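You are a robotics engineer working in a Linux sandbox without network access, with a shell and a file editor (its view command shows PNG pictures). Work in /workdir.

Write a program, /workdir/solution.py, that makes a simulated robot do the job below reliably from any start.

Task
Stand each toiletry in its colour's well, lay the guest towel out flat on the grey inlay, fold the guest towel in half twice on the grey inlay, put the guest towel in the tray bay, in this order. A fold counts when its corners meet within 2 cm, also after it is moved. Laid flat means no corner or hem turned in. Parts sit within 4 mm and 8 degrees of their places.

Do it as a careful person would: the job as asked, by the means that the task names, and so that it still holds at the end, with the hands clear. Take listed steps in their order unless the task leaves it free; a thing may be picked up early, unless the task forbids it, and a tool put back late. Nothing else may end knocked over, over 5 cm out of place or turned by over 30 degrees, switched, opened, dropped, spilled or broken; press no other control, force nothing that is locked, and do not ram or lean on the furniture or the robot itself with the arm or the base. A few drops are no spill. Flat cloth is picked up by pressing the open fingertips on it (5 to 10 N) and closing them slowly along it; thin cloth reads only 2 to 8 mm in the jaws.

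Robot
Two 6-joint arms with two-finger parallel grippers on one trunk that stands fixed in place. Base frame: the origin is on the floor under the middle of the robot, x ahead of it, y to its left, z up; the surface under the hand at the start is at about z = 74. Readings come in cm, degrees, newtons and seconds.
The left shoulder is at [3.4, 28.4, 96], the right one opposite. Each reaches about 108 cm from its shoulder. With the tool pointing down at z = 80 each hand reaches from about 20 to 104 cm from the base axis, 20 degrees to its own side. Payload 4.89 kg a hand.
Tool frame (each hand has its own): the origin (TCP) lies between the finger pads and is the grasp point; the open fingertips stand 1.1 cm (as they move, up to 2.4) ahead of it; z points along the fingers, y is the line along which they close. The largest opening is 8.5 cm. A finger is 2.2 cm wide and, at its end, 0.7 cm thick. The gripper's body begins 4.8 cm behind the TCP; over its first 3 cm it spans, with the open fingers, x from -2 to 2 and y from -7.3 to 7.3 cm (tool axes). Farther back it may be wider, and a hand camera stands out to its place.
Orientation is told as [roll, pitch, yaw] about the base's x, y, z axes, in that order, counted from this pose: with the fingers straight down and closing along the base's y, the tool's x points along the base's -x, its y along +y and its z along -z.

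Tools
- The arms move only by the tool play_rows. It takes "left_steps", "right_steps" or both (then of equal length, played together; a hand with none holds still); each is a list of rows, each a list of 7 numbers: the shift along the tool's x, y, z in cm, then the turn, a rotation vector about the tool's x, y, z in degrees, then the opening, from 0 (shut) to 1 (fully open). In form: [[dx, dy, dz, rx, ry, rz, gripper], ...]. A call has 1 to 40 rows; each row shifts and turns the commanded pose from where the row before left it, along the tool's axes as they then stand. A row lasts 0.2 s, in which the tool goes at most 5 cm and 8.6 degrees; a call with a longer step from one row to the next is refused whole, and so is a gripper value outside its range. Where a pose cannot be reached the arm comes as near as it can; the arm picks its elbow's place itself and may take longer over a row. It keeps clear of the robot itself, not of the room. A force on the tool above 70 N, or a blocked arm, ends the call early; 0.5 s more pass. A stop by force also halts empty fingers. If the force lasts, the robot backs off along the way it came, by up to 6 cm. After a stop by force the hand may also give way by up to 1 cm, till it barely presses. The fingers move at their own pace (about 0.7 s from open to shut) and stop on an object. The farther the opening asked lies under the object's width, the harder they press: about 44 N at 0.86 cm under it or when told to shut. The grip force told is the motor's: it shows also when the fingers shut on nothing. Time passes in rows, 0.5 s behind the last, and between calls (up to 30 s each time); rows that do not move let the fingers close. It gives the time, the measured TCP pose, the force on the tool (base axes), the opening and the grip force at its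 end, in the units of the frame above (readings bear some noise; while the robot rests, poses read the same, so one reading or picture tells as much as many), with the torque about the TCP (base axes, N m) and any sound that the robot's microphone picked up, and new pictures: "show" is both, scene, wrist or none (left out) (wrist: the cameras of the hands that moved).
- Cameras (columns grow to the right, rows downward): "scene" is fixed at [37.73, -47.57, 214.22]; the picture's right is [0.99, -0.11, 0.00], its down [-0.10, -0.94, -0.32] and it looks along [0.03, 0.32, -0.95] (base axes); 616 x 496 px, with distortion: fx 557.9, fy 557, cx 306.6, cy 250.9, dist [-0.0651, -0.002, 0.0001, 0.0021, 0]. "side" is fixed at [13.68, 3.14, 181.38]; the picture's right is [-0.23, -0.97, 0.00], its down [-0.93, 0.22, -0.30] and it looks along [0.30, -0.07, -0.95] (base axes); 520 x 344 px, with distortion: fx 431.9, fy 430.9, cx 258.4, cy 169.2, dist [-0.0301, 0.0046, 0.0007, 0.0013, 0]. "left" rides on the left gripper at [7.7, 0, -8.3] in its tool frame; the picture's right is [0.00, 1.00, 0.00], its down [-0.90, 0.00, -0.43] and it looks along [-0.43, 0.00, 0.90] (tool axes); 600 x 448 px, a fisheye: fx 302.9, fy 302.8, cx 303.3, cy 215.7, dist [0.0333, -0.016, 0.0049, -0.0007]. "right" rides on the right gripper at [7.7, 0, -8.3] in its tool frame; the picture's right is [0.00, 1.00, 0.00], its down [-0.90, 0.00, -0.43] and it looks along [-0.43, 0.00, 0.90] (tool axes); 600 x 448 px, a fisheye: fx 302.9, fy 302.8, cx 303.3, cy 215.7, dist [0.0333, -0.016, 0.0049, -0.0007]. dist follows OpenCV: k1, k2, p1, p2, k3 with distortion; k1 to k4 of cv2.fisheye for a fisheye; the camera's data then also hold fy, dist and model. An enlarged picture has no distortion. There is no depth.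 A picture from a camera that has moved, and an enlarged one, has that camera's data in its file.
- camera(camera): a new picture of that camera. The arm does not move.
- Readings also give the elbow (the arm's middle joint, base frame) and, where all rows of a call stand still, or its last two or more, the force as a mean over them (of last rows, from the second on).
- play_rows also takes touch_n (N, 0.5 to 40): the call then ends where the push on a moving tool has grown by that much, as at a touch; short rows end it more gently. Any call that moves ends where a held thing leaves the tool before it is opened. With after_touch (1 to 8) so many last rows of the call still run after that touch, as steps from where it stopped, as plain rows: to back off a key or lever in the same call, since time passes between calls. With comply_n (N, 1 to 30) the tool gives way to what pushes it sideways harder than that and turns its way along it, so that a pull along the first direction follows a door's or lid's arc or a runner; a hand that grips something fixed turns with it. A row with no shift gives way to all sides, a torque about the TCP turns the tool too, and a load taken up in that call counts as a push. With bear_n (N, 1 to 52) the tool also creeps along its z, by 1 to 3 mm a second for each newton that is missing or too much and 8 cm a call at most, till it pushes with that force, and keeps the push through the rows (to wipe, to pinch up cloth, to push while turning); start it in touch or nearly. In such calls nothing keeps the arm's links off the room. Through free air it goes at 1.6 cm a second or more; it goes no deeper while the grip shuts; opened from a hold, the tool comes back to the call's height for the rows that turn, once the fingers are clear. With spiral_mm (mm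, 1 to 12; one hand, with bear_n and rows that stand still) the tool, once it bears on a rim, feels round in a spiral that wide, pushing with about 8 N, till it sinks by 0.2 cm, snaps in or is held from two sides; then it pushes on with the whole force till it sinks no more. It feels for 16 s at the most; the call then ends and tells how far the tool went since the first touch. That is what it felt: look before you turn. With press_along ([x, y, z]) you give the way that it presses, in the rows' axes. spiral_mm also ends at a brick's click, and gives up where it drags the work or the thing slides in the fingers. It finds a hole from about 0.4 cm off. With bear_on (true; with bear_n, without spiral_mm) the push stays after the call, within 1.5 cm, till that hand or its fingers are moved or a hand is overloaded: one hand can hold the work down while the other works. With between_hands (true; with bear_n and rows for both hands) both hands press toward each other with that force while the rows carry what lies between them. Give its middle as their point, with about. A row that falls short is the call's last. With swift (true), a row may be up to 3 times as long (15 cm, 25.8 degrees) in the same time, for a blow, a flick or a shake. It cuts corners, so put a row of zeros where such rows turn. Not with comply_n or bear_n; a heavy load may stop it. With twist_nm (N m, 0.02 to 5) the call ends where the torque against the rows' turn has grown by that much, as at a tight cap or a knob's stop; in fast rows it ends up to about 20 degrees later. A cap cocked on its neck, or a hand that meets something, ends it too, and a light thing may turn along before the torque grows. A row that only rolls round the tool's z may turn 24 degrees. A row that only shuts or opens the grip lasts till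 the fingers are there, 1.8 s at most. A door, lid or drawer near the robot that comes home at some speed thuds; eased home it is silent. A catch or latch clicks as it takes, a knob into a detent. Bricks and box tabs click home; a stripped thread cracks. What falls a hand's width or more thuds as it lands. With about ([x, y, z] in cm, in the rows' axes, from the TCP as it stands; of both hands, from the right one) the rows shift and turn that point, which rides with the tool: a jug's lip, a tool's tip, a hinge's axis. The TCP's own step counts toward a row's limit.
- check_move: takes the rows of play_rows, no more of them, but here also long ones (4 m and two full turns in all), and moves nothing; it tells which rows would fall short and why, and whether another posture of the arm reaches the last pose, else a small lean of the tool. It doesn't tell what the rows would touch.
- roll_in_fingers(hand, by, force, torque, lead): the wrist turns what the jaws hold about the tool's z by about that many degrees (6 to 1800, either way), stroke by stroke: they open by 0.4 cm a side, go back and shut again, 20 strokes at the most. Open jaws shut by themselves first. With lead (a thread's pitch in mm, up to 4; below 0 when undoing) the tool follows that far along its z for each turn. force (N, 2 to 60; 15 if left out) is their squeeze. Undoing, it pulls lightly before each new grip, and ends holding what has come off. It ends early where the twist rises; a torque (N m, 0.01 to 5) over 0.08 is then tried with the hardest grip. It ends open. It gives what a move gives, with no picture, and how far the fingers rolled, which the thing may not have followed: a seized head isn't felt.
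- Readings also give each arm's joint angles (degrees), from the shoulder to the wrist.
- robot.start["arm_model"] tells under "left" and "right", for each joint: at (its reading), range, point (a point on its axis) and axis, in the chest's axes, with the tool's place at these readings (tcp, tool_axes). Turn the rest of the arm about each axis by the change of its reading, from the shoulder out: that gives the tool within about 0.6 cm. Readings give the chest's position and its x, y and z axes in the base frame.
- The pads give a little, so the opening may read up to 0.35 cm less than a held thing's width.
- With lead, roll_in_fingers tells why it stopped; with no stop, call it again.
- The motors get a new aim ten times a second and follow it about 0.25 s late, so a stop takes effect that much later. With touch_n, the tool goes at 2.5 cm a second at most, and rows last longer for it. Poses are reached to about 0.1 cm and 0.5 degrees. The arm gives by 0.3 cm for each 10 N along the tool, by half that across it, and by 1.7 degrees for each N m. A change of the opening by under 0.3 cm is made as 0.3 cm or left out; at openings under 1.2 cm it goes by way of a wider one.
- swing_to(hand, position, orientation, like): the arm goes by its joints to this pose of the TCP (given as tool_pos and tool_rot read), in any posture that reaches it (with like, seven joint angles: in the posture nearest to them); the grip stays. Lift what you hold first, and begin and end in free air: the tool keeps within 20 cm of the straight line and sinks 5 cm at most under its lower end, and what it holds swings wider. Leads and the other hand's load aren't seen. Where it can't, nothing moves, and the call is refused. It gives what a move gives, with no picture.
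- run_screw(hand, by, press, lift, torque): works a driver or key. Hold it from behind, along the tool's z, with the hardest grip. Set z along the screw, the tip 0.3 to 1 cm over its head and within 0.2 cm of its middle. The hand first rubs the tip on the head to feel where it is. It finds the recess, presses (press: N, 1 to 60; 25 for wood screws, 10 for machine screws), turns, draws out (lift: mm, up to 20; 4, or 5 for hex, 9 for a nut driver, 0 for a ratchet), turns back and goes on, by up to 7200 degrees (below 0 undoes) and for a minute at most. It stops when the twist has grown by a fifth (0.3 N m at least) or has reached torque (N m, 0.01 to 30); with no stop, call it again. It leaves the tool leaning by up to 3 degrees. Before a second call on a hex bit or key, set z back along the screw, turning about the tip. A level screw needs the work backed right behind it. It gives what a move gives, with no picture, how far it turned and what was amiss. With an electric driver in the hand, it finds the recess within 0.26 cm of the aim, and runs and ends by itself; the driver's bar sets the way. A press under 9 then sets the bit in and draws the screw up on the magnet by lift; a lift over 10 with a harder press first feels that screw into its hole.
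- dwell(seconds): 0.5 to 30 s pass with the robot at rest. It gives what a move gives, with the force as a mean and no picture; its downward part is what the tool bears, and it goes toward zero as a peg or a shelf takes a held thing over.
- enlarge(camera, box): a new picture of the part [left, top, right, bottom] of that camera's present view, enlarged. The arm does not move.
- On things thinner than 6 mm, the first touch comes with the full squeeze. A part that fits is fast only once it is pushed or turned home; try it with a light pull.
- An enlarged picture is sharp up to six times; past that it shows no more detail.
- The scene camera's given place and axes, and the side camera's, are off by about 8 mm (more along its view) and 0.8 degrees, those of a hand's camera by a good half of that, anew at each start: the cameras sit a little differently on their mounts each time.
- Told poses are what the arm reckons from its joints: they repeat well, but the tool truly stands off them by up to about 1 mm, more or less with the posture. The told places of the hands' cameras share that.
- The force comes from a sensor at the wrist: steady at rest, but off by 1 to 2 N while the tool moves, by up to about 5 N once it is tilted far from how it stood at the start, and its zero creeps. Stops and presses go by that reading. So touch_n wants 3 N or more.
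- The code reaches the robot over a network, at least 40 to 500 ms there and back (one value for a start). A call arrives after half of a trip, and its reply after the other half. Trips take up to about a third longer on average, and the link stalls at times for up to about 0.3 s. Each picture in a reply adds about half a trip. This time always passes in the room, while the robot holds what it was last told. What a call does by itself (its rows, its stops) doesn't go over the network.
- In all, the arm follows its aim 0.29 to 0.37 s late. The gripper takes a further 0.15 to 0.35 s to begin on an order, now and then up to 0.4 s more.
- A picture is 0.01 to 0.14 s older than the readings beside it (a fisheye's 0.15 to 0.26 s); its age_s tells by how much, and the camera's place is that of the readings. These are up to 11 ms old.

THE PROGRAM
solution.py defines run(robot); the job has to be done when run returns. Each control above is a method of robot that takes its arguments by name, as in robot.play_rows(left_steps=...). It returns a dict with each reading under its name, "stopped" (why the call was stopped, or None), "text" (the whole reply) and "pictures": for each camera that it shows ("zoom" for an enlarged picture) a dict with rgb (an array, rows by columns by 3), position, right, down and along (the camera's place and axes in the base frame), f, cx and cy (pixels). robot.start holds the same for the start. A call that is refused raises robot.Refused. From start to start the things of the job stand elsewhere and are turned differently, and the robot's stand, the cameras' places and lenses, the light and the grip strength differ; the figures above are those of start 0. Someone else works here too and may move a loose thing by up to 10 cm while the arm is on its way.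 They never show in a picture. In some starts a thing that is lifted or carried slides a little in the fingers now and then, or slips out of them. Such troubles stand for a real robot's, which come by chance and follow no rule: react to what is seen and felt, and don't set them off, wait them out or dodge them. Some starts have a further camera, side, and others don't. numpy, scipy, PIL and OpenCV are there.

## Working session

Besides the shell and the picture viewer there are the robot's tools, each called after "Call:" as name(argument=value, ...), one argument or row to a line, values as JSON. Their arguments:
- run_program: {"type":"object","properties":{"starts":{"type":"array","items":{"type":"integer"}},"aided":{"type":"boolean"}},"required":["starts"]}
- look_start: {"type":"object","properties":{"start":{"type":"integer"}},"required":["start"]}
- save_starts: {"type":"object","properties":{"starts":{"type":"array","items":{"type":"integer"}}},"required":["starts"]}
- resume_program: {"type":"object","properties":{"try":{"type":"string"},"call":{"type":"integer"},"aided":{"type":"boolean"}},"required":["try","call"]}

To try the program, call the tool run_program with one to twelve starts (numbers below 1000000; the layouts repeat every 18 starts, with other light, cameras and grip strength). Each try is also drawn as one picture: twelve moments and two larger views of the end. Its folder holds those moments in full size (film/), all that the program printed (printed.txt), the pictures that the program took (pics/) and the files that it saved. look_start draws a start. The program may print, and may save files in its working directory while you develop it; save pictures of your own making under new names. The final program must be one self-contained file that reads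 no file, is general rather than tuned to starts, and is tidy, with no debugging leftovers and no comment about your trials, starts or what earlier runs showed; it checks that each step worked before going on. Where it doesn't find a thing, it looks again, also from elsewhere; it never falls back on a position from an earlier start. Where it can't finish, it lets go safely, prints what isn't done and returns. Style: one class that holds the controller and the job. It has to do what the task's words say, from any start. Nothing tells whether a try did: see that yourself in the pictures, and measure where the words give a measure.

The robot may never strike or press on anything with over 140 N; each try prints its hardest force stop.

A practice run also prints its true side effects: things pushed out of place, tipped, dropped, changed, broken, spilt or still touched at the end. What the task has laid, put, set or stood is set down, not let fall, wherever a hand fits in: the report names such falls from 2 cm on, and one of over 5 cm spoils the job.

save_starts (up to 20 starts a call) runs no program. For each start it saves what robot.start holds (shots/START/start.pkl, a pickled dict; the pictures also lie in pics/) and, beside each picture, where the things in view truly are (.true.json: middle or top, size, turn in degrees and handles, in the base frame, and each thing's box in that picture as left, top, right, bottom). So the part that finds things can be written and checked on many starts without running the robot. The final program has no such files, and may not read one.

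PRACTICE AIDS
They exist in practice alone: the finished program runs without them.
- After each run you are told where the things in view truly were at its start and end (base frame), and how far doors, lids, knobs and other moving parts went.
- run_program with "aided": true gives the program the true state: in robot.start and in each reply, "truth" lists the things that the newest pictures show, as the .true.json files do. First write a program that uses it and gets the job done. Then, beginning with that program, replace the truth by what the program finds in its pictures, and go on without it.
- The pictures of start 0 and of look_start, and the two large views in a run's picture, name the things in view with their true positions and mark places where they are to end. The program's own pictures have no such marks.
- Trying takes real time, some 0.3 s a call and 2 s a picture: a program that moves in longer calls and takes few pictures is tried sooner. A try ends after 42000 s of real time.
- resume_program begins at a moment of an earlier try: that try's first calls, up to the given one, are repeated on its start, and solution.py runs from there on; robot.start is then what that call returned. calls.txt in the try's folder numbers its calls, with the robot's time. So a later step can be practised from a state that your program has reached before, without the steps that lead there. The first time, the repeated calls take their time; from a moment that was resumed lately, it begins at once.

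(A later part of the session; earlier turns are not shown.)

```bash
cd /workdir/dev; cat p2_bottles.py
```

```text
    # ---------------------------------------------------------------- planning grasps

    def obstacles(self, but=None):
        """The height of all that is in the way, but for one bottle that is to be handled."""
        heap = np.minimum(distance_from(~self.towel), HEAP_HEIGHT)
        if but is not None:
            away = span(self.map_points, self.middle(but)[:2])
            heap = np.minimum(heap, 0.7 * np.maximum(away - 5, 0))
        heights = np.maximum(self.ground(), np.float32(heap))
        for bottle in self.bottles.values():
            if but is None or bottle.name != but.name:
                for rings in self.bottle_rings(bottle):
                    heights = np.maximum(heights, np.float32(map_polygon(rings) * rings[..., 2].max()))
        return heights

    @staticmethod
    def widened(heights):
        """The obstacles with ever wider margins around them, by margin."""
        return {cells * CELL: cv2.dilate(heights, cv2.getStructuringElement(
            cv2.MORPH_ELLIPSE, (2 * cells + 1,) * 2)) for cells in (0, 1, 2, 4, 6)}

    def strain(self, hand, place, axes):
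        """How awkward a pose is for the arm: without end if out of reach or too near a wall."""
        arm = self.arm(hand, place, axes)
        if (not 24 < arm.stretch < 80 or abs(arm.bend) > 55 or abs(arm.roll) > 160 or arm.wall < 7.2
                or arm.housings[:, 2].min() < 13 or (SIDE[hand] * arm.housings[:, 1]).min() < -18):
            return np.inf
        lean = np.degrees(np.arccos(np.clip(-axes[2, 2], -1, 1)))
        return ((arm.roll / 150) ** 2 + (lean / 50) ** 2 + (arm.bend / 60) ** 2
                + 0.15 * max(10 - arm.wall, 0) + 0.1 * max(arm.stretch - 74, 0))

    def best_pose(self, hand, held, goal, margins, slack):
        """The cheapest pose that brings a bottle, held so in the tool frame, to a goal."""
        shape = self.gripper_shape(2 * TOILETRIES[goal.name].radius + slack)
        points = np.vstack([shape.reshape(-1, 3), CAMERA_BOX])
        headroom = np.interp(points[:, 2], [-8, -2.5, -1.5], [1.2, 0.7, 0.15])
        if goal.axis[2] > 0.95:
            closings = [unit(np.cross(goal.axis, way)) for way in raised(CIRCLE, 0)]
        else:
            level = unit(np.cross(goal.axis, UP))
            closings = [turn(goal.axis, roll) @ level for roll in (0, 180, 12, -12, 168, -168)]
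        grasp = np.array([np.cross([0, 1, 0], held.axis), [0, 1, 0], held.axis])
        best = (np.inf, None)
        for closing in closings:
            axes = np.column_stack([np.cross(closing, goal.axis), closing, goal.axis]) @ grasp
            place = goal.foot - axes @ held.foot
            cost = self.strain(hand, place, axes) + 3 * abs(closing[2])
            if cost < best[0]:
                body = place + points @ axes.T
                room = [margin for margin, heights in margins.items()
                        if (body[:, 2] - headroom > map_value(heights, body)).all()]
                cost += 0.8 / (max(room) + 0.15) if room else np.inf
                if cost < best[0]:
                    best = (cost, (place, axes))
        return best

    @staticmethod
    def hold(bottle, tilt, higher=0.0):
        """A bottle in the tool frame, when the fingers meet its axis at this tilt."""
        kind = TOILETRIES[bottle.name]
        shoulder = kind.height - CAP_HEIGHT
        axis = turn([0, 1, 0], -tilt) @ -UP
        pads = (tip_ahead(2 * kind.radius) - 1.1) * UP
        pad_depth = 0.3 + higher + 1.1 * np.abs(axis).sum()
        if bottle.axis[2] > 0.95:
            level = max(shoulder - 0.9 + higher, TRAY_TOP - TRAY_FLOOR + pad_depth)
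            return Bottle(bottle.name, pads - level * axis, axis)
        below = unit(UP - axis * axis[2]) * max(pad_depth - kind.radius, 0)
        return Bottle(bottle.name, pads + below - (shoulder / 2 + 0.3) * axis, axis)

    def plan_transfer(self, hand, bottle, goal, tilts):
        """The cheapest way to take a bottle and put it at a goal with one grasp, or None."""
        margins = self.widened(self.obstacles(but=bottle))
        best = None
        for (slack, higher), tilt in product(((1.8, 0.0), (1.0, 0.0), (1.0, 0.5)), tilts):
            held = self.hold(bottle, tilt, higher)
            cost, take = self.best_pose(hand, held, bottle, margins, slack)
            cost += 2 / slack + 2 * higher
            if cost < (best.cost if best else np.inf):
                more, put = self.best_pose(hand, held, goal, margins, RELEASE_SLACK)
                if cost + more < (best.cost if best else np.inf):
                    best = SimpleNamespace(cost=cost + more, hand=hand, bottle=bottle, goal=goal,
                                           held=held, take=take, put=put, slack=slack)
        return best

    def relay_spots(self, bottle):
        """Free places on the inlay that both hands reach, the best first."""
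        room = distance_from((self.obstacles(but=bottle) > 0.3) | self.clutter)
        spots = np.mgrid[-10:10:2.0, -18:14:2.0].reshape(2, -1).T
        merit = np.minimum(map_value(room, spots), 9) - 0.12 * span(spots, [-4, -14])
        chosen = []
        for spot in spots[np.argsort(-merit)]:
            if map_value(room, spot) > 4 and all(span(spot, other) > 7 for other in chosen):
                chosen.append(spot)
        return [raised(spot, 0) for spot in chosen[:3]]

    def plan_for(self, bottle):
        """A bottle's next move: into its well, else upright on the inlay, else lying handier."""
        name, upright = bottle.name, bottle.axis[2] > 0.95
        hands = HANDS if bottle.foot[1] > -8 else HANDS[::-1]
        spots, choices = self.relay_spots(bottle), []
        if bottle.axis[2] > 0.995 and bottle.foot[1] < 16:
            choices.append(("right", Bottle(name, self.well(name), UP), range(-35, 1, 5)))
        tilts = range(-45, 46, 15) if upright else np.r_[-65:-24:5, 25:66:5]
        choices += [(hand, Bottle(name, spot, UP), tilts) for spot, hand in product(spots, hands)]
        if not upright:
            for spot, hand, heading in product(spots, hands, (150, -100, 100)):
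                axis = turn(UP, heading * SIDE[hand])[:, 0]
                lying = Bottle(name, spot + TOILETRIES[name].radius * UP - 3 * axis, axis)
                choices.append((hand, lying, np.r_[-130:-49:10, 50:131:10]))
        plans = (self.plan_transfer(hand, bottle, goal, tilts) for hand, goal, tilts in choices)
        return next(filter(None, plans), None)

    # ---------------------------------------------------------------- the toiletries

    def clear_level(self, hand, poses):
        """The lowest height of the TCP at which hand and load clear everything in these poses."""
        heights = cv2.dilate(self.obstacles(), np.ones((21, 21)))
        points = [self.gripper_shape(self.opening[hand]), self.gripper_shape(self.width(hand)), CAMERA_BOX]
        points += [self.bottle_rings(self.held[hand])] if self.held[hand] else []
        points = np.vstack([part.reshape(-1, 3) for part in points])
        body = np.vstack([raised(place, 0) + points @ axes.T for place, axes in poses])
        return (map_value(heights, body) + 1.5 - body[:, 2]).max()

    def travel(self, goals):
        """Takes hands to poses by way of a height that clears everything."""
        lifted, arrived = {}, {}
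        for hand, goal in goals.items():
            start = self.pose(hand)
            ends = [self.coordinates(hand, *pose) for pose in (start, goal)]
            level = self.clear_level(hand, map(self.pose_at, np.linspace(*ends, 30)))
            lifted[hand] = (raised(start[0], max(start[0][2], level)), start[1])
            arrived[hand] = (raised(goal[0], max(goal[0][2], level)), goal[1])
        self.move(lifted, lifted, arrived, arrived, goals)

    def look_from(self, **stations):
        """Views of the hands named, each from its station (x, y, z, yaw, pitch)."""
        self.opening.update(dict.fromkeys(stations, OPEN))
        self.travel({hand: (np.array(station[:3], float), attitude(*station[3:]))
                     for hand, station in stations.items()})
        return [self.look(hand) for hand in stations]

    def stands_in_well(self, name, views):
        bottle = Bottle(name, self.well(name), UP)
        patches = self.patches(views, name, self.middle(bottle))
        fit = self.fit_bottle(patches, bottle, np.eye(3)[:2])
        return span(fit.foot, bottle.foot) < 0.45 and self.agreement(patches, fit) > 0.3

    def survey(self):
        """Finds tray, towel, board and toiletries, looking farther afield for what is missing."""
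        views = self.look_from(left=(-11, 16, 25, -90, 26), right=(-6, -24, 26, 0, 15))
        views += self.look_from(left=(11, 16, 25, -90, 26), right=(9, -28, 22, 0, 15))
        views += self.look_from(right=OVER_WELLS)
        if not self.find_tray(views[-1]):
            views += self.look_from(right=(-1, -38, 30, 90, 15))
            require(self.find_tray(views[-1]), "the tray is not in sight")
        self.see_towel(views, 2)
        self.find_board(views)
        self.seated = {name for name in TOILETRIES if self.stands_in_well(name, views[3:])}
        self.bottles = {name: Bottle(name, self.well(name), UP) for name in self.seated}
        for station in (None, (-10, 14, 24), (14, 14, 22), (-10, 32, 22), (14, 32, 22), (26, 20, 17)):
            if station:
                x, y, z = station
                views += self.look_from(left=(x, y, z, 0, 15), right=(x, -y - 4, z, 0, 15))
            for name in TOILETRIES.keys() - self.bottles.keys():
                bottle = self.find_bottle(name, views)
                if bottle:
                    self.bottles[name] = bottle
            if len(self.bottles) == len(TOILETRIES):
                break
        self.clutter = self.unknown_things(views)

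    def stand_aside(self, hand):
        if SIDE[hand] * self.arm(hand, *self.pose(hand)).housings[0, 1] < 30:
            self.travel({hand: (np.array([-4, 33 * SIDE[hand], 26.0]), attitude())})

    def hover(self, bottle, place, axes, clearance):
        """The pose from which the fingers come straight down on both sides of a bottle."""
        rise = unit(UP - axes[:, 1] * axes[2, 1])
        return place + rise * (self.bottle_rings(bottle)[..., 2].max() + clearance - place[2]), axes

    def close_in(self, bottle):
        """Plans a bottle's next move, and refines it by a look from just above the grasp."""
        name = bottle.name
        for _ in range(3):
            plan = self.plan_for(bottle)
            require(plan, f"the {name} toiletry cannot be reached")
            self.stand_aside(OTHER[plan.hand])
            self.opening[plan.hand] = OPEN
            place, axes = self.hover(bottle, *plan.take, 4.0)
            place[2] = max(place[2], self.clear_level(plan.hand, [(place, axes)]))
            self.travel({plan.hand: (place, axes)})
            view = self.look(plan.hand)
            close = self.patches([view], name, self.middle(bottle))
            freedom = (np.eye(3)[:2], [] if bottle.axis[2] > 0.95 else [UP])
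            seen = self.trace_bottle(view, self.fit_bottle(close, bottle, *freedom), *freedom)
            require(self.agreement(close, seen) > 0.4, f"the {name} toiletry is not where it was")
            self.bottles[name] = seen
            if seen.axis @ bottle.axis > 0.98 and span(self.middle(seen), self.middle(bottle)) < 0.7:
                axes = Rotation.from_rotvec(np.cross(bottle.axis, seen.axis)).as_matrix() @ plan.take[1]
                plan.bottle, plan.take = seen, (seen.foot - axes @ plan.held.foot, axes)
                return plan
            bottle = seen
        raise RuntimeError(f"the {name} toiletry does not keep still")

    def take(self, plan):
        hand, bottle = plan.hand, plan.bottle
        width = 2 * TOILETRIES[bottle.name].radius
        self.grip([hand], width + plan.slack)
        self.move({hand: self.hover(bottle, *plan.take, 3.2)}, speed=6)
        touched = self.move({hand: plan.take}, speed=2.5, smooth=1, touch_n=7)
        require(not touched or span(self.pose(hand)[0], plan.take[0]) < 0.4, "the fingers met something")
        self.grip([hand], width - SQUEEZE, rows=3)
        self.rest()
        place, axes = self.pose(hand)
        self.held[hand] = Bottle(bottle.name, (bottle.foot - place) @ axes * [1, 0, 1],
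                                 unit(bottle.axis @ axes * [1, 0, 1]))
        del self.bottles[bottle.name]
        if not (-0.55 < self.width(hand) - width < 0.3 and self.reading[hand + "_finger_force"] > 8):
            self.let_go(hand)
            raise RuntimeError(f"the {bottle.name} toiletry is not in the fingers")

    def carried(self, hand):
        held, (place, axes) = self.held[hand], self.pose(hand)
        return Bottle(held.name, place + axes @ held.foot, axes @ held.axis)

    def glimpse(self, hand):
        """Where in the tool frame the held bottle's foot is seen."""
        place, axes = self.pose(hand)
        return (self.trace_bottle(self.look(hand), self.carried(hand), axes.T[::2]).foot - place) @ axes

    def aim(self, hand, goal, axes, above):
        """The pose near these axes that brings the held bottle this far above a goal."""
        held = self.held[hand]
        error = np.cross(axes @ held.axis, goal.axis)
        axes = turn(error, np.degrees(np.arctan2(span(error, 0), axes @ held.axis @ goal.axis))) @ axes
        return {hand: (goal.foot + above * UP - axes @ held.foot, axes)}

    def put(self, plan):
        """Carries the held bottle to its goal and sets it down by touch."""
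        hand, goal, axes = plan.hand, plan.goal, plan.put[1]
        if span(goal.foot, self.well(goal.name)) < 1:
            self.sink_into_well(hand, goal, axes)
        else:
            self.travel(self.aim(hand, goal, axes, 2.5))
            touched = self.move(self.aim(hand, goal, axes, -1.5), speed=1.3, smooth=1, touch_n=4)
            require(touched, f"the {goal.name} toiletry did not touch down")
        self.let_go(hand)

    def sink_into_well(self, hand, goal, axes):
        depth, before = TRAY_TOP - TRAY_FLOOR, self.glimpse(hand)
        self.travel(self.aim(hand, goal, axes, depth + 2.5))
        slide = self.glimpse(hand) - before
        if span(slide, 0) > 0.25:
            self.held[hand] = self.held[hand]._replace(foot=self.held[hand].foot + slide)
        self.move(self.aim(hand, goal, axes, depth + 0.6), speed=2.5, smooth=1, touch_n=5)
        self.move(self.aim(hand, goal, axes, depth + 0.4), self.aim(hand, goal, axes, -1.2),
                  speed=0.8, smooth=1, touch_n=4)
        if self.carried(hand).foot[2] > TRAY_FLOOR + 0.7:
            self.play({hand: [[0] * 6 + [self.opening[hand]]] * 5}, bear_n=8, spiral_mm=8,
                      press_along=list(-self.pose(hand)[1][2]))
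            require(self.carried(hand).foot[2] < TRAY_FLOOR + 0.7,
                    f"the {goal.name} toiletry does not enter its well")

    def let_go(self, hand):
        bottle = self.carried(hand)
        self.grip([hand], 2 * TOILETRIES[bottle.name].radius + RELEASE_SLACK, rows=3)
        self.held[hand] = None
        place, axes = self.hover(bottle, *self.pose(hand), 3.0)
        self.move({hand: (place, axes)}, {hand: (raised(place, 13), axes)}, speed=8, smooth=3)
        self.bottles[bottle.name] = bottle

    def lay_aside(self, hand):
        """Sets a held bottle down on a free place of the inlay."""
        if self.reading[hand + "_finger_force"] < 5:
            self.held[hand] = None
            return
        bottle, axes = self.carried(hand), self.pose(hand)[1]
        spot = [*self.relay_spots(bottle), np.zeros(3)][0]
        drop = bottle.foot[2] - self.bottle_rings(bottle)[..., 2].min()
        goal = Bottle(bottle.name, spot + drop * UP, bottle.axis)
        self.travel(self.aim(hand, goal, axes, 3))
        self.move(self.aim(hand, goal, axes, -2), speed=1.2, smooth=1, touch_n=4)
        self.let_go(hand)

    def attempt(self, step, *arguments, **options):
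        """Runs a step. Tells whether it went through, and says why if not."""
        try:
            step(*arguments, **options)
        except (RuntimeError, self.robot.Refused) as trouble:
            print(f"{step.__name__}: {trouble}")
            return False
        return True

    def free_hands(self):
        for hand in HANDS * 3:
            if self.held[hand]:
                self.attempt(self.lay_aside, hand)
            elif self.opening[hand] == 0:
                self.attempt(self.put_towel_down)

    def advance_a_toiletry(self):
        """Surveys the table and brings one toiletry, move by move, into its well."""
        self.survey()
        if len(self.seated) == len(TOILETRIES):
            return
        waiting = [name for name in reversed(TOILETRIES) if name in self.bottles.keys() - self.seated]
        waiting.sort(key=lambda name: self.setbacks[name] // 2)
        name = next((name for name in waiting if self.plan_for(self.bottles[name])), None)
        require(name, "no toiletry can be reached")
        self.setbacks[name] += 1
        bottle = self.bottles[name]
        for _ in range(3):
            plan = self.close_in(bottle)
            self.take(plan)
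            self.put(plan)
            bottle = plan.goal
            if span(bottle.foot, self.well(name)) < 1:
                self.seated.add(name)
                break

    def stand_toiletries(self):
        for _ in range(24):
            all_put = len(self.seated) == len(TOILETRIES)
            done = self.attempt(self.advance_a_toiletry)
            self.free_hands()
            if all_put and done and len(self.seated) == len(TOILETRIES):
                return True
        return False
```

```bash
cd /workdir/dev; cat p3_towel.py; cat w_dev.py w_a.py; cat sm.py lg.sh
```

```text
    # ---------------------------------------------------------------- seeing the towel

    def see_towel(self, views, height=0.5):
        """Maps the towel: its pink, joined across the white stripes."""
        rgb, seen = self.top_view(views, height)
        pink = grown(grown((self.likeness(rgb, TOWEL_COLOUR) > 0.5) & seen, -0.25), 0.25)
        self.towel = ndimage.binary_fill_holes(largest_part(grown(grown(pink, 1.5), -1.5)))
        self.stripes = self.towel & ~pink & seen & (rgb.min(axis=-1) > 0.7)

    def outline(self):
        """The towel's outline, anticlockwise, with a point for each cell's length."""
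        require(self.towel.sum() * CELL ** 2 > 30, "the towel is not in sight")
        cells = cv2.findContours(np.uint8(self.towel), cv2.RETR_EXTERNAL, cv2.CHAIN_APPROX_NONE)[0][0]
        points = ndimage.gaussian_filter1d(from_cells(cells[:, 0, ::-1]), 1, axis=0, mode="wrap")
        along = np.cumsum(span(points, np.roll(points, 1, axis=0)))
        return np.transpose([np.interp(np.arange(0, along[-1], CELL), along, values, period=along[-1])
                             for values in points.T])

    def towel_corners(self):
        """The outline's corners. A true corner that lies flat has a flaw below 1."""
        outline, corners = self.outline(), []
        back, ahead = (np.roll(outline, cells, axis=0) - outline for cells in (20, -20))
        angles = (bearing(back.T) - bearing(ahead.T)) % 360
        for index in np.flatnonzero((angles == ndimage.minimum_filter1d(angles, 41, mode="wrap"))
                                    & (angles < 135)):
            peak = outline[index]
            hems = [outline.take(index + way * np.arange(8, 36), axis=0, mode="wrap") for way in (1, -1)]
            right, left = (unit(hem[14:].mean(axis=0) - hem[:14].mean(axis=0)) for hem in hems)
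            angle = (bearing(left) - bearing(right)) % 360
            reach = np.linalg.lstsq(np.c_[right, -left], np.mean(hems[1] - hems[0], axis=0), rcond=None)[0]
            tip = hems[0].mean(axis=0) + reach[0] * right
            flaw = max(span(tip, peak) / 0.9, abs(angle - 90) / 18)
            inward = unit(back[index] + ahead[index])
            corners.append(Corner(tip if span(tip, peak) < 2.2 and abs(angle - 90) < 18 else peak, inward, (right, left), flaw,
                                  self.stripe_lean(peak, inward)))
        require(corners, "the towel shows no corner")
        return corners

    def stripe_lean(self, tip, inward):
        """Near 1 if a stripe runs along the hem on the right of a corner, near -1 if on its left."""
        points = self.map_points[self.stripes & (span(self.map_points, tip) < 6)]
        if len(points) * CELL ** 2 < 2:
            return 0.0
        return np.corrcoef(points @ inward, points @ [inward[1], -inward[0]])[0, 1]

    def inspect_towel(self, height=0.5):
        self.see_towel(self.look_from(left=(0, 13, 31, -90, 2), right=(0, -13, 31, 90, 2)), height)
        return self.towel_corners()

    def squared(self, corners, size, play):
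        """The four corners, if the towel lies on the inlay as a rectangle of this size, else None."""
        tips = np.array([max((corner.tip for corner in corners), key=way.dot)
                         for way in rectangle([0, 0], 1)])
        shape = map_polygon(tips)
        ragged = self.towel & ~grown(shape, play) | grown(shape, -play) & ~self.towel
        sides = span(tips, np.roll(tips, -1, axis=0))
        if (ragged.any() or np.abs(sides - np.tile(size, 2)).max() > play
                or (np.abs(tips) > INLAY_HALF + 0.3).any()):
            return None
        return Quad(*tips)

    # ---------------------------------------------------------------- handling cloth

    def fingertips(self, hand):
        place, axes = self.pose(hand)
        return place + tip_ahead(0) * axes[:, 2]

    def spacing(self):
        return span(*map(self.fingertips, HANDS))

    def fingertips_at(self, hand, point, axes):
        """The pose with the shut fingers' tips at a point, leaning as far as the arm's reach needs."""
        across = turn(UP, self.arm(hand, point, FINGERS_DOWN).heading)[:, 1]
        for angle in range(0, 45, 2):
            leaning = turn(across, -angle) @ axes
            place = point - tip_ahead(0) * leaning[:, 2]
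            if self.arm(hand, place, leaning).stretch < 80:
                break
        return place, leaning

    def pinch(self, grasps, opening=3.7, layers=1):
        """Presses the fingertips on the cloth and shuts them, the inner finger keeping its place."""
        self.opening.update(dict.fromkeys(grasps, opening))
        widths = np.linspace(opening, 0.5 * max(layers - 2, 0), 6)
        goals, rows = {}, {}
        for hand, (spot, axes, inward) in grasps.items():
            closing = axes[:, 1] * np.sign(axes[:2, 1] @ inward) / 2
            height = max(LAYER * layers - opening * closing[2], (opening + 1.4) * closing[2]) + 1.1
            between = raised(spot - opening * closing[:2], map_value(self.ground(), spot) + height)
            goals[hand] = self.fingertips_at(hand, between, axes)
            stride = (widths[0] - widths[1]) * closing * [1, 1, -1] @ goals[hand][1]
            rows[hand] = ([[0] * 6 + [opening]] * 8
                          + [[*stride, 0, 0, 0, width] for width in widths[1:]] + [[0] * 7] * 4)
        self.travel(goals)
        self.opening.update(dict.fromkeys(grasps, 0))
        self.play(rows, bear_n=10 if layers < 3 else 12)
        self.check_hold(grasps, layers)

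    def holds_cloth(self, hand, layers=1):
        return self.opening[hand] == 0 and self.width(hand) > 0.24 * layers - 0.1

    def check_hold(self, hands=HANDS, layers=1):
        for hand in hands:
            require(self.holds_cloth(hand, layers), f"the {hand} hand has no good hold of the towel")

    @staticmethod
    def ridge_grasp(corner):
        """The grasp that raises a ridge along a corner's middle line, clear of both hems."""
        return Grasp(corner.tip + RIDGE_INSET * corner.inward, attitude(bearing(corner.inward)), np.zeros(2))

    @staticmethod
    def hem_grasp(corner, toward):
        """The grasp across that hem of a corner which leads toward a place."""
        along, inward = sorted(corner.hems, key=lambda hem: hem @ (corner.tip - toward))
        return Grasp(corner.tip + 1.5 * along + 2.6 * inward, attitude(bearing(along)), inward)

    def release(self, hands, opening=4.0, onward=(0, 0)):
        """Lets go of cloth, stroking it onward as the fingers rise."""
        self.grip(hands, opening, rows=3)
        poses = {hand: self.pose(hand) for hand in hands}
        way = [{hand: (place + raised(np.multiply(onward, share), lift), axes)
                for hand, (place, axes) in poses.items()} for share, lift in ((0.4, 1.5), (1, 7))]
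        if not self.attempt(self.move, *way, speed=7):
            self.move(way[-1], speed=7)

    def abreast(self, x, z, spacing):
        """Poses of both hands, side by side over what the board leaves free of the inlay."""
        room = self.map_points[self.board][:, 1].min(initial=INLAY_HALF[1])
        middle = max((room - INLAY_HALF[1]) / 2, -2.2)
        return {hand: self.fingertips_at(hand, np.array([x, middle + side * spacing / 2, z]),
                                         attitude(-90 * side)) for hand, side in SIDE.items()}

    def tension(self):
        self.rest()
        way = unit(self.pose("left")[0] - self.pose("right")[0])
        return (self.force("right") - self.force("left")) @ way / 2

    def stretch(self, z):
        """Holds the towel up and parts the hands till it is taut. Returns their spacing."""
        spacing = np.clip(self.spacing() - 3, 20, 38)
        self.move(self.abreast(-8, z, spacing), smooth=5)
        slack, pull = self.tension(), 0
        while spacing < TOWEL_LONG and pull < 2:
            spacing += 1.5 if pull < 0.6 else 0.6
            self.move(self.abreast(-8, z, spacing), speed=5, smooth=1)
            pull = self.tension() - slack
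        self.check_hold()
        return spacing - np.interp(pull, [3, 8], [0, 0.7])

    def drag_over_edge(self, z, spacing, end):
        """Hangs the towel in front of the table and draws it up over the edge, which trails it flat."""
        way = [(FRONT_EDGE - 5, z), (FRONT_EDGE - 5, z - 18), (0, 6), (end, 1.0)]
        poses = [self.abreast(*point, spacing) for point in way]
        self.move(*poses[:2], smooth=5)
        self.move(*poses[2:], speed=15, smooth=3)
        self.check_hold()

    def trail_out(self, hand):
        """Hangs the towel from one hand and trails it sideways over the inlay."""
        side = SIDE[hand]
        place, axes = self.pose(hand)
        self.move({hand: (raised(place, max(place[2], 12)), axes)},
                  {hand: ([-6, -7 * side, 54], attitude(-60 * side, -25))}, speed=20, smooth=6)
        self.move({hand: ([-6, 9 * side, 45], attitude(-75 * side, -10))},
                  {hand: ([-6, 26 * side, 32], attitude(-90 * side))}, speed=15, smooth=6)
        self.check_hold([hand])

    def put_towel_down(self):
        """Ends a step that went wrong with the towel on the inlay and both hands free."""
        if all(map(self.holds_cloth, HANDS)) or not any(map(self.holds_cloth, HANDS)):
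            hand = "right"
        else:
            hand = next(filter(self.holds_cloth, HANDS))
        if self.holds_cloth(hand) and self.fingertips(hand)[2] > 3:
            self.grip([OTHER[hand]], 4.0)
            self.stand_aside(OTHER[hand])
            self.trail_out(hand)
            self.move({hand: ([-2, 22 * SIDE[hand], 4], attitude(-90 * SIDE[hand]))}, speed=12)
        shut = [hand for hand in HANDS if self.opening[hand] == 0]
        if shut:
            self.release(shut)

    # ---------------------------------------------------------------- spreading the towel

    def pinchable(self):
        """Where the fingers can press on level ground, clear of rims, bottles and walls."""
        ground = self.ground()
        steps = cv2.morphologyEx(ground, cv2.MORPH_GRADIENT, np.ones((3, 3))) > 1
        x, y = np.moveaxis(self.map_points, -1, 0)
        return ~grown(steps, 4) & (x > FRONT_EDGE + 1) & (x < 30) & (y > self.tray[1] + 3) & (y < 32)

    def first_corner(self, corners):
        """The corner most likely to be a true and free one, else any place to take the towel by."""
        pinchable, middle = self.pinchable(), self.map_points[self.towel].mean(axis=0)
        corners = [c for c in corners if map_value(pinchable, self.ridge_grasp(c).spot)]
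        if corners:
            return max(corners, key=lambda c: span(c.tip, middle + [1.5, 0]) - c.flaw
                       + 3 * abs(c.short_hem_right) + self.variety * self.chance.random())
        spots = self.map_points[pinchable & grown(self.towel, -2)]
        require(len(spots), "the towel is out of reach")
        return Corner(min(spots, key=np.linalg.norm) - [RIDGE_INSET, 0], np.array([1.0, 0]), None, 1, 0)

    def unfold(self, corners):
        """From any heap to a hold on both corners of a long hem, by way of the diagonal."""
        corner = self.first_corner(corners)
        self.variety += 2
        hand = "left" if corner.short_hem_right > -0.1 and corner.tip[1] > -26 else "right"
        other, side = OTHER[hand], SIDE[hand]
        self.stand_aside(other)
        self.pinch({hand: self.ridge_grasp(corner)})
        self.trail_out(hand)

        self.see_towel(self.look_from(**{other: (-6, -side, 20, 90 * side, 5)}))
        end = min(self.towel_corners(), key=lambda corner: side * corner.tip[1])
        require(side * end.tip[1] < 10, "the towel does not trail out")
        long_hem = end.tip + end.hems[int(end.short_hem_right > 0)]
        self.pinch({other: self.hem_grasp(end, long_hem) if end.flaw < 1.3 else self.ridge_grasp(end)})
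        spacing = self.stretch(30)
        self.drag_over_edge(30, spacing, 12)
        require(spacing > TOWEL_LONG - 1, "the towel was not held by opposite corners")

        self.release([hand])
        self.see_towel(self.look_from(**{hand: (-3, 10 * side, 20, 0, 10)}))
        flap = min(self.towel_corners(), key=lambda corner: span(corner.tip, (-13, 11 * side)))
        require(span(flap.tip, (-13, 11 * side)) < 9, "the towel shows no flap")
        self.pinch({hand: self.hem_grasp(flap, self.fingertips(other)[:2])})

    def long_hem(self, corners):
        """Grasps for both hands at two clean corners of a long hem, the nearer hem first, or None."""
        pinchable = self.pinchable()
        clean = [c for c in corners if c.flaw < 1 and map_value(pinchable, c.tip + c.inward)]
        pairs = [(left, right) for left, right in product(clean, clean)
                 if left.tip[1] - right.tip[1] > 30 and 39 < span(left.tip, right.tip) < TOWEL_LONG + 1
                 and left.short_hem_right * right.short_hem_right < -0.3]
        if not pairs:
            return None
        left, right = min(pairs, key=lambda pair: pair[0].tip[0] + pair[1].tip[0])
        return {"left": self.hem_grasp(left, right.tip), "right": self.hem_grasp(right, left.tip)}

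    def lay_out(self, corners):
        """Takes the towel by the corners of a long hem and lays it on the inlay."""
        grasps = self.long_hem(corners)
        if grasps and self.relays < 2:
            self.pinch(grasps)
            self.relays += 1
        else:
            self.relays = 0
            self.unfold(corners)
        self.drag_over_edge(35, self.stretch(35), 10)
        self.release(HANDS, 2.8, (4, 0))

    def spread_towel(self):
        for _ in range(12):
            corners = self.inspect_towel()
            if self.squared(corners, FIRST_FOLD.size, FIRST_FOLD.play):
                return
            if not self.attempt(self.lay_out, corners):
                self.free_hands()
        raise RuntimeError("the towel does not come to lie flat")

    # ---------------------------------------------------------------- folding and stowing

    @staticmethod
    def edge(start, end):
        """The frame of an edge: its start and its heading."""
        return np.array([*start, bearing(end - start)])

    def edge_grasps(self, edge, length, style, depth, lean):
        """Both hands' grasps at an edge, the left one near its start. Depth and lean count leftward."""
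        tilt = turn(UP, edge[2]) @ turn([1, 0, 0], lean)
        return {hand: Grasp(placed(edge, [along, depth]), tilt @ attitude(0, -SIDE[hand] * style.splay),
                            depth * tilt[:2, 1])
                for hand, along in zip(HANDS, (style.inset, style.inset + length))}

    def take_edge(self, style):
        """Pinches up one edge of the towel with both hands. Returns where its corners lay."""
        for _ in range(3):
            quad = self.squared(self.inspect_towel(0.2 + 0.33 * style.layers), style.size, style.play)
            require(quad, "the towel does not lie square on the inlay")
            start, end = (getattr(quad, name) for name in style.edge)
            grasps = self.edge_grasps(self.edge(start, end), span(start, end) - 2 * style.inset,
                                      style, style.depth, style.lean)
            if self.attempt(self.pinch, grasps, style.opening, style.layers):
                return quad
            self.release(HANDS, style.opening)
        raise RuntimeError("the towel's edge cannot be pinched up")

    def lead_edge(self, style, length, *stages, speed=12):
        """Leads the held edge through stages, each an edge's frame, a depth, a height and a lean."""
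        self.move(*({hand: self.fingertips_at(hand, raised(grasp.spot, height), grasp.axes)
                     for hand, grasp in self.edge_grasps(edge, length, style, depth, lean).items()}
                    for edge, depth, height, lean in stages), speed=speed, smooth=3)
        self.check_hold()

    def fold(self, style, onto, overhang, shift, end_lean):
        """Lays one edge on the opposite one. The hem falls open by the overhang beyond the fingers."""
        def stage(share, height):
            return (source + share * (target - source), style.depth - share * (style.depth + overhang),
                    height, style.lean + share * (end_lean - style.lean))

        quad = self.take_edge(style)
        length = self.spacing()
        ends = [getattr(quad, name) for name in onto]
        source, target = self.edge(*(getattr(quad, name) for name in style.edge)), self.edge(*ends)
        way = span(source[:2], target[:2]) - 2 * abs(style.depth)
        self.lead_edge(style, length, stage(0.1, 0.1 * way + 0.8), stage(0.45, 0.42 * way + 1),
                       stage(0.6, 0.42 * way + 1))
        self.see_towel([self.look(hand) for hand in HANDS], 0.2 + 0.33 * style.layers)
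        seen = [corner.tip for corner in self.towel_corners() if corner.flaw < 1.5]
        ends = [next((tip for tip in seen if span(tip, end) < 2.5), end) for end in ends]
        target = self.edge(*ends)
        target[:2] = placed(target, [shift, 0])
        height = 0.6 + style.layers
        self.lead_edge(style, length, stage(0.97, height + 2.5), stage(1, height))
        self.release(HANDS, 2.5, 5 * unit(target[:2] - source[:2]))

    def stow(self):
        """Hangs the folded towel from its crease, turns it and trails it into the bay."""
        style = CARRY
        quad = self.take_edge(style)
        length = self.spacing() - 0.2
        width = (span(quad.far_left, quad.near_left) + span(quad.far_right, quad.near_right)) / 2
        hanging = width + style.depth
        source = self.edge(quad.far_left, quad.far_right)
        bay = np.array([*placed(self.tray, [-TOWEL_LONG / 4, BAY_Y + width / 2]), self.tray[2]])
        self.lead_edge(style, length, (source, style.depth - 2, 6, style.lean),
                       *((source + share * (bay - source), 4 - width, hanging + 8, style.lean)
                         for share in np.linspace(0, 1, 7)))
        self.check_hold(layers=3)
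        self.lead_edge(style, length, *((bay, depth, TRAY_FLOOR + height, style.lean) for depth, height in (
            (-width, hanging + 4), (-width, hanging), (style.depth - 1, 4.5), (style.depth, 2.2))), speed=8)
        self.release(HANDS, style.opening, (0, 2.5))

    def fold_and_stow(self):
        self.spread_towel()
        self.fold(FIRST_FOLD, ("near_left", "far_left"), overhang=2.6, shift=-0.8, end_lean=0)
        self.fold(SECOND_FOLD, ("near_left", "near_right"), overhang=-2.7, shift=0, end_lean=25)
        self.stow()


import pickle, time, traceback, builtins, base64
np.set_printoptions(precision=2, suppress=True, linewidth=250)
def print(*a):
    with open('log.txt', 'a') as f: builtins.print(*a, file=f)
def f1(x, n=1): return ','.join(('%.*f' % (n, v)) for v in np.ravel(x))
NAMES={'green':'lip balm pot','yellow':'sun lotion flask','purple':'bath salts jar','pink':'hand cream flask','blue':'mouthwash flask','orange':'bath oil flask'}
MAXLAYS = 5
class Dev(Housekeeper):
    n = 0; T = {}; calls = 0; t0 = time.time(); fails = 0
    def where(self):
        return '>'.join([f.name for f in traceback.extract_stack()[:-2] if hasattr(Housekeeper, f.name) and f.name not in ('attempt', 'move', 'play') and f.lineno < Dev.where.__code__.co_firstlineno][-3:])
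    def look(self, hand):
        r = self.robot.camera(camera=hand); p = r['pictures'][hand]; self.calls += 1
        for t in r.get('truth') or []: self.T[t['name']] = t
        self.n += 1
        pickle.dump(dict(hand=hand, pic={k: x for k, x in p.items() if k != 'rgb'}, png=cv2.imencode('.png', p['rgb'])[1], reading={k: x for k, x in self.reading.items() if k != 'pictures'}, origin=self.origin, mount=self.mount_error, grey=self.grey, truth=r.get('truth'), arm=self.robot.start['arm_model'], where=self.where(),
                         state=dict(tray=self.tray, seated=self.seated), board=np.packbits(self.board)), open('v%03d.pkl' % self.n, 'wb'))
        tw = [t for t in r.get('truth') or [] if t['name'] == 'guest towel']
        print('  #%d V%d' % (self.calls, self.n), hand, self.where())
        if tw and len(self.seated) == 6: self.true_towel(tw[0])
        return self.view_of(hand, p)
    def true_towel(self, t, tag=''):
        C = np.array(t['own_corners']) - self.origin; s = 'TRUE %s %s top %.1f open %s' % (tag, ' | '.join(f1(c) for c in C), t['top_z'] - 74, t['lies_open'])
        if s != getattr(self, 'lasts', ''): print(s, {k: x for k, x in t.items() if k not in ('name', 'centre', 'top_z', 'own_corners', 'lies_open', 'corners', 'box')} or '')
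        self.lasts = s; return C
    def scene(self, tag=''):
        r = self.robot.camera(camera='scene'); self.calls += 1; self.n += 1
        cv2.imwrite('s%03d.png' % self.n, r['pictures']['scene']['rgb'][..., ::-1]); print('  #%d S%d' % (self.calls, self.n), tag)
        tw = [t for t in r.get('truth') or [] if t['name'] == 'guest towel']
        if tw: return self.true_towel(tw[0], tag)
    def play(self, rows, **o):
        s = super().play(rows, **o); self.calls += (len(next(iter(rows.values()))) + 39) // 40
        print('  #%d t%.0f' % (self.calls, self.reading['t']), self.where(), *['%s %s/%s F%s w%.2f/%.0f' % (h[0].upper(), f1(self.pose(h)[0]), f1(self.coordinates(h, *self.pose(h))[3:], 0), f1(self.force(h), 0), self.width(h), self.reading[h + '_finger_force']) for h in rows], (s or '')[:90], *[l for l in self.reading['text'].splitlines() if 'sound' in l or 'spiral' in l or 'felt' in l or 'heard' in l or 'short' in l or 'reach' in l])
        return s
    def err(self, b):
        t = self.T.get(NAMES[b.name])
        return '' if not t else 'err %s tilt %s/%.0f' % (f1(b.foot + b.axis * TOILETRIES[b.name].height / 2 + self.origin - t['centre'], 2), t.get('tilt'), np.degrees(np.arccos(min(b.axis[2], 1))))
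    def survey(self):
        super().survey()
        print('SURVEY tray', self.tray, sorted(self.seated), *['%s %s' % (n, self.err(b)) for n, b in self.bottles.items() if n not in self.seated], 'real %.0f' % (time.time() - self.t0))
    def take(self, plan, *a):
        print('TAKE', plan.hand, plan.bottle, '->', plan.goal.foot, plan.goal.axis, 'cost %.1f' % plan.cost, plan.slack)
        super().take(plan, *a); print('TOOK', self.err(self.carried(plan.hand)))
    def glimpse(self, hand):
        g = super().glimpse(hand); print('GLIMPSE', g - self.held[hand].foot, self.err(self.carried(hand))); return g
    def let_go(self, hand):
        b = self.carried(hand); print('LETGO', b.name, b.foot, 'well', b.foot - self.well(b.name)); super().let_go(hand)
    def towel_corners(self):
        c = super().towel_corners(); print('SEEN area %.0f' % (self.towel.sum() * CELL ** 2), ' | '.join('%s %.0f f%.1f s%.1f' % (f1(k.tip), bearing(k.inward), k.flaw, k.short_hem_right) for k in c)); return c
    def squared(self, corners, size, play):
        q = super().squared(corners, size, play)
        tips = np.array([max((corner.tip for corner in corners), key=way.dot) for way in rectangle([0, 0], 1)]); shape = map_polygon(tips)
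        print('SQUARED', bool(q), 'sides', f1(span(tips, np.roll(tips, -1, axis=0))), 'out %.1f in %.1f' % (distance_from(shape)[self.towel].max(), distance_from(~shape)[~self.towel].max())); return q
    def release(self, *a):
        if len(self.seated) == 6: print('TIPS', *[f1(self.fingertips(k)) for k in HANDS])
        super().release(*a)
    lays = 0
    def lay_out(self, c):
        self.lays += 1; assert self.lays <= MAXLAYS; super().lay_out(c)
    def tension(self):
        t = super().tension(); print('TENSION %.1f at %.1f' % (t, span(self.pose('left')[0], self.pose('right')[0]))); return t
    def attempt(self, step, *a, **o):
        ok = super().attempt(step, *a, **o)
        if not ok: self.fails += 1; print('FAILED', step.__name__)
        return ok
def run(robot):
    h = Dev(robot); ok = None
    if STATE and robot.start['t'] > 1:
        d = pickle.loads(base64.b64decode(STATE)); robot.start['arm_model'] = d['arm']
        if 'left_tool_pos' not in robot.start: raise SystemExit('resume at a move')
        h.origin, h.mount_error, h.grey, h.tray = d['origin'], d['mount'], d['grey'], d['state']['tray']
        if 'board' in d: h.board = np.unpackbits(d['board'])[:h.board.size].reshape(MAP_SHAPE) > 0
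        h.seated = set(TOILETRIES); h.bottles = {n: Bottle(n, h.well(n), UP) for n in h.seated}; h.calls = d['call']
        h.opening = {k: 0 if h.reading[k + '_finger_force'] > 5 else min(h.width(k), OPEN) for k in HANDS}
    try: ok = main(h)
    except Exception: print(traceback.format_exc()); builtins.print(traceback.format_exc()[-200:])
    builtins.print(ok, 'fails', h.fails, 'real %.0f' % (time.time() - h.t0))
def main(h):
    if not h.seated:
        h.calibrate(30)
        if not h.stand_toiletries(): return 'bottles'
    h.fold_and_stow()
    h.stand_aside('left'); h.look_from(right=(-1, -38, 25, 0, 20)); h.look_from(right=OVER_WELLS); return True
"""sm.py RUN[_start] : terse towel summary"""
import sys,glob,re,numpy as np
def cs(l): return np.array([[float(x) for x in m] for m in re.findall(r'(-?[\d.]+),(-?[\d.]+),(-?[\d.]+)',l)[:4]])
f=lambda v:','.join('%.1f'%x for x in v)
for a in sys.argv[1:]:
  for r in sorted(glob.glob('/workdir/runs/'+a.replace('_','_start')+('' if '_' in a else '_*')),key=lambda s:int(s.split('start')[-1])):
    out=[];C=None;V=''
    try: L=open(r+'/log.txt').read().splitlines()
    except OSError: continue
    for l in L:
        if l.startswith('TRUE'): C=cs(l); op=re.search(r'open ([\d.]+)',l)[1]
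        m=re.match(r'  #(\d+) V(\d+)',l)
        if m: V=m[2]; call=m[1]
        m=re.match(r'  #(\d+) t\d+ (\S*)>pinch ',l)
        if m: out.append(m[2].split('>')[-1][:3]+':'+''.join(k+w for k,w in re.findall(r' ([LR]) .*? w0?([\d.]+)',l)))
        if l.startswith('SQUARED') or l.startswith('END'):
            d=''
            if C is not None:
                D=np.linalg.norm(C[:,None,:2]-C[:,:2],axis=-1)
                if D.max()<8:
                    b=np.argmin(C[:,2]+[.01*0]*4); t=np.argmax(C[:,2]); b=3-t; o=[b^1,t^1,t]; d='c2,3,4: '+' '.join(f(C[i,:2]-C[b,:2]) for i in o)+' max %.1f z%.1f'%(D.max(),C[t,2])
                elif max(D[0,1],D[2,3])<8: d='top: '+' '.join(f((p[0]-p[1])[:2]*np.sign(p[0,2]-p[1,2])) for p in sorted((C[:2],C[2:]),key=lambda p:p[0,0]))
                else: d='open '+op+(' z%.1f mid %s'%(C[:,2].max(),f(C[:,:2].mean(0))) if float(op)>.8 else '')
            out.append('\n  #%s V%s %s %s |'%(call,V,l.replace('SQUARED ','').replace('sides ','').replace('False','F').replace('True','T'),d))
        elif re.match(r'[a-z_]+: |\w*Error|CHECK',l): out.append('['+l[:100]+']')
    print(r.split('/')[-1],' '.join(out))
#!/bin/bash
# lg.sh RUN [extra grep -v]
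grep -v " S[0-9]* \|File\|^    \|look_from\|travel\|>rest\|stretch \|shift \|grip ${2:+\|$2}" /workdir/runs/$1*/log.txt | cut -c1-200
```

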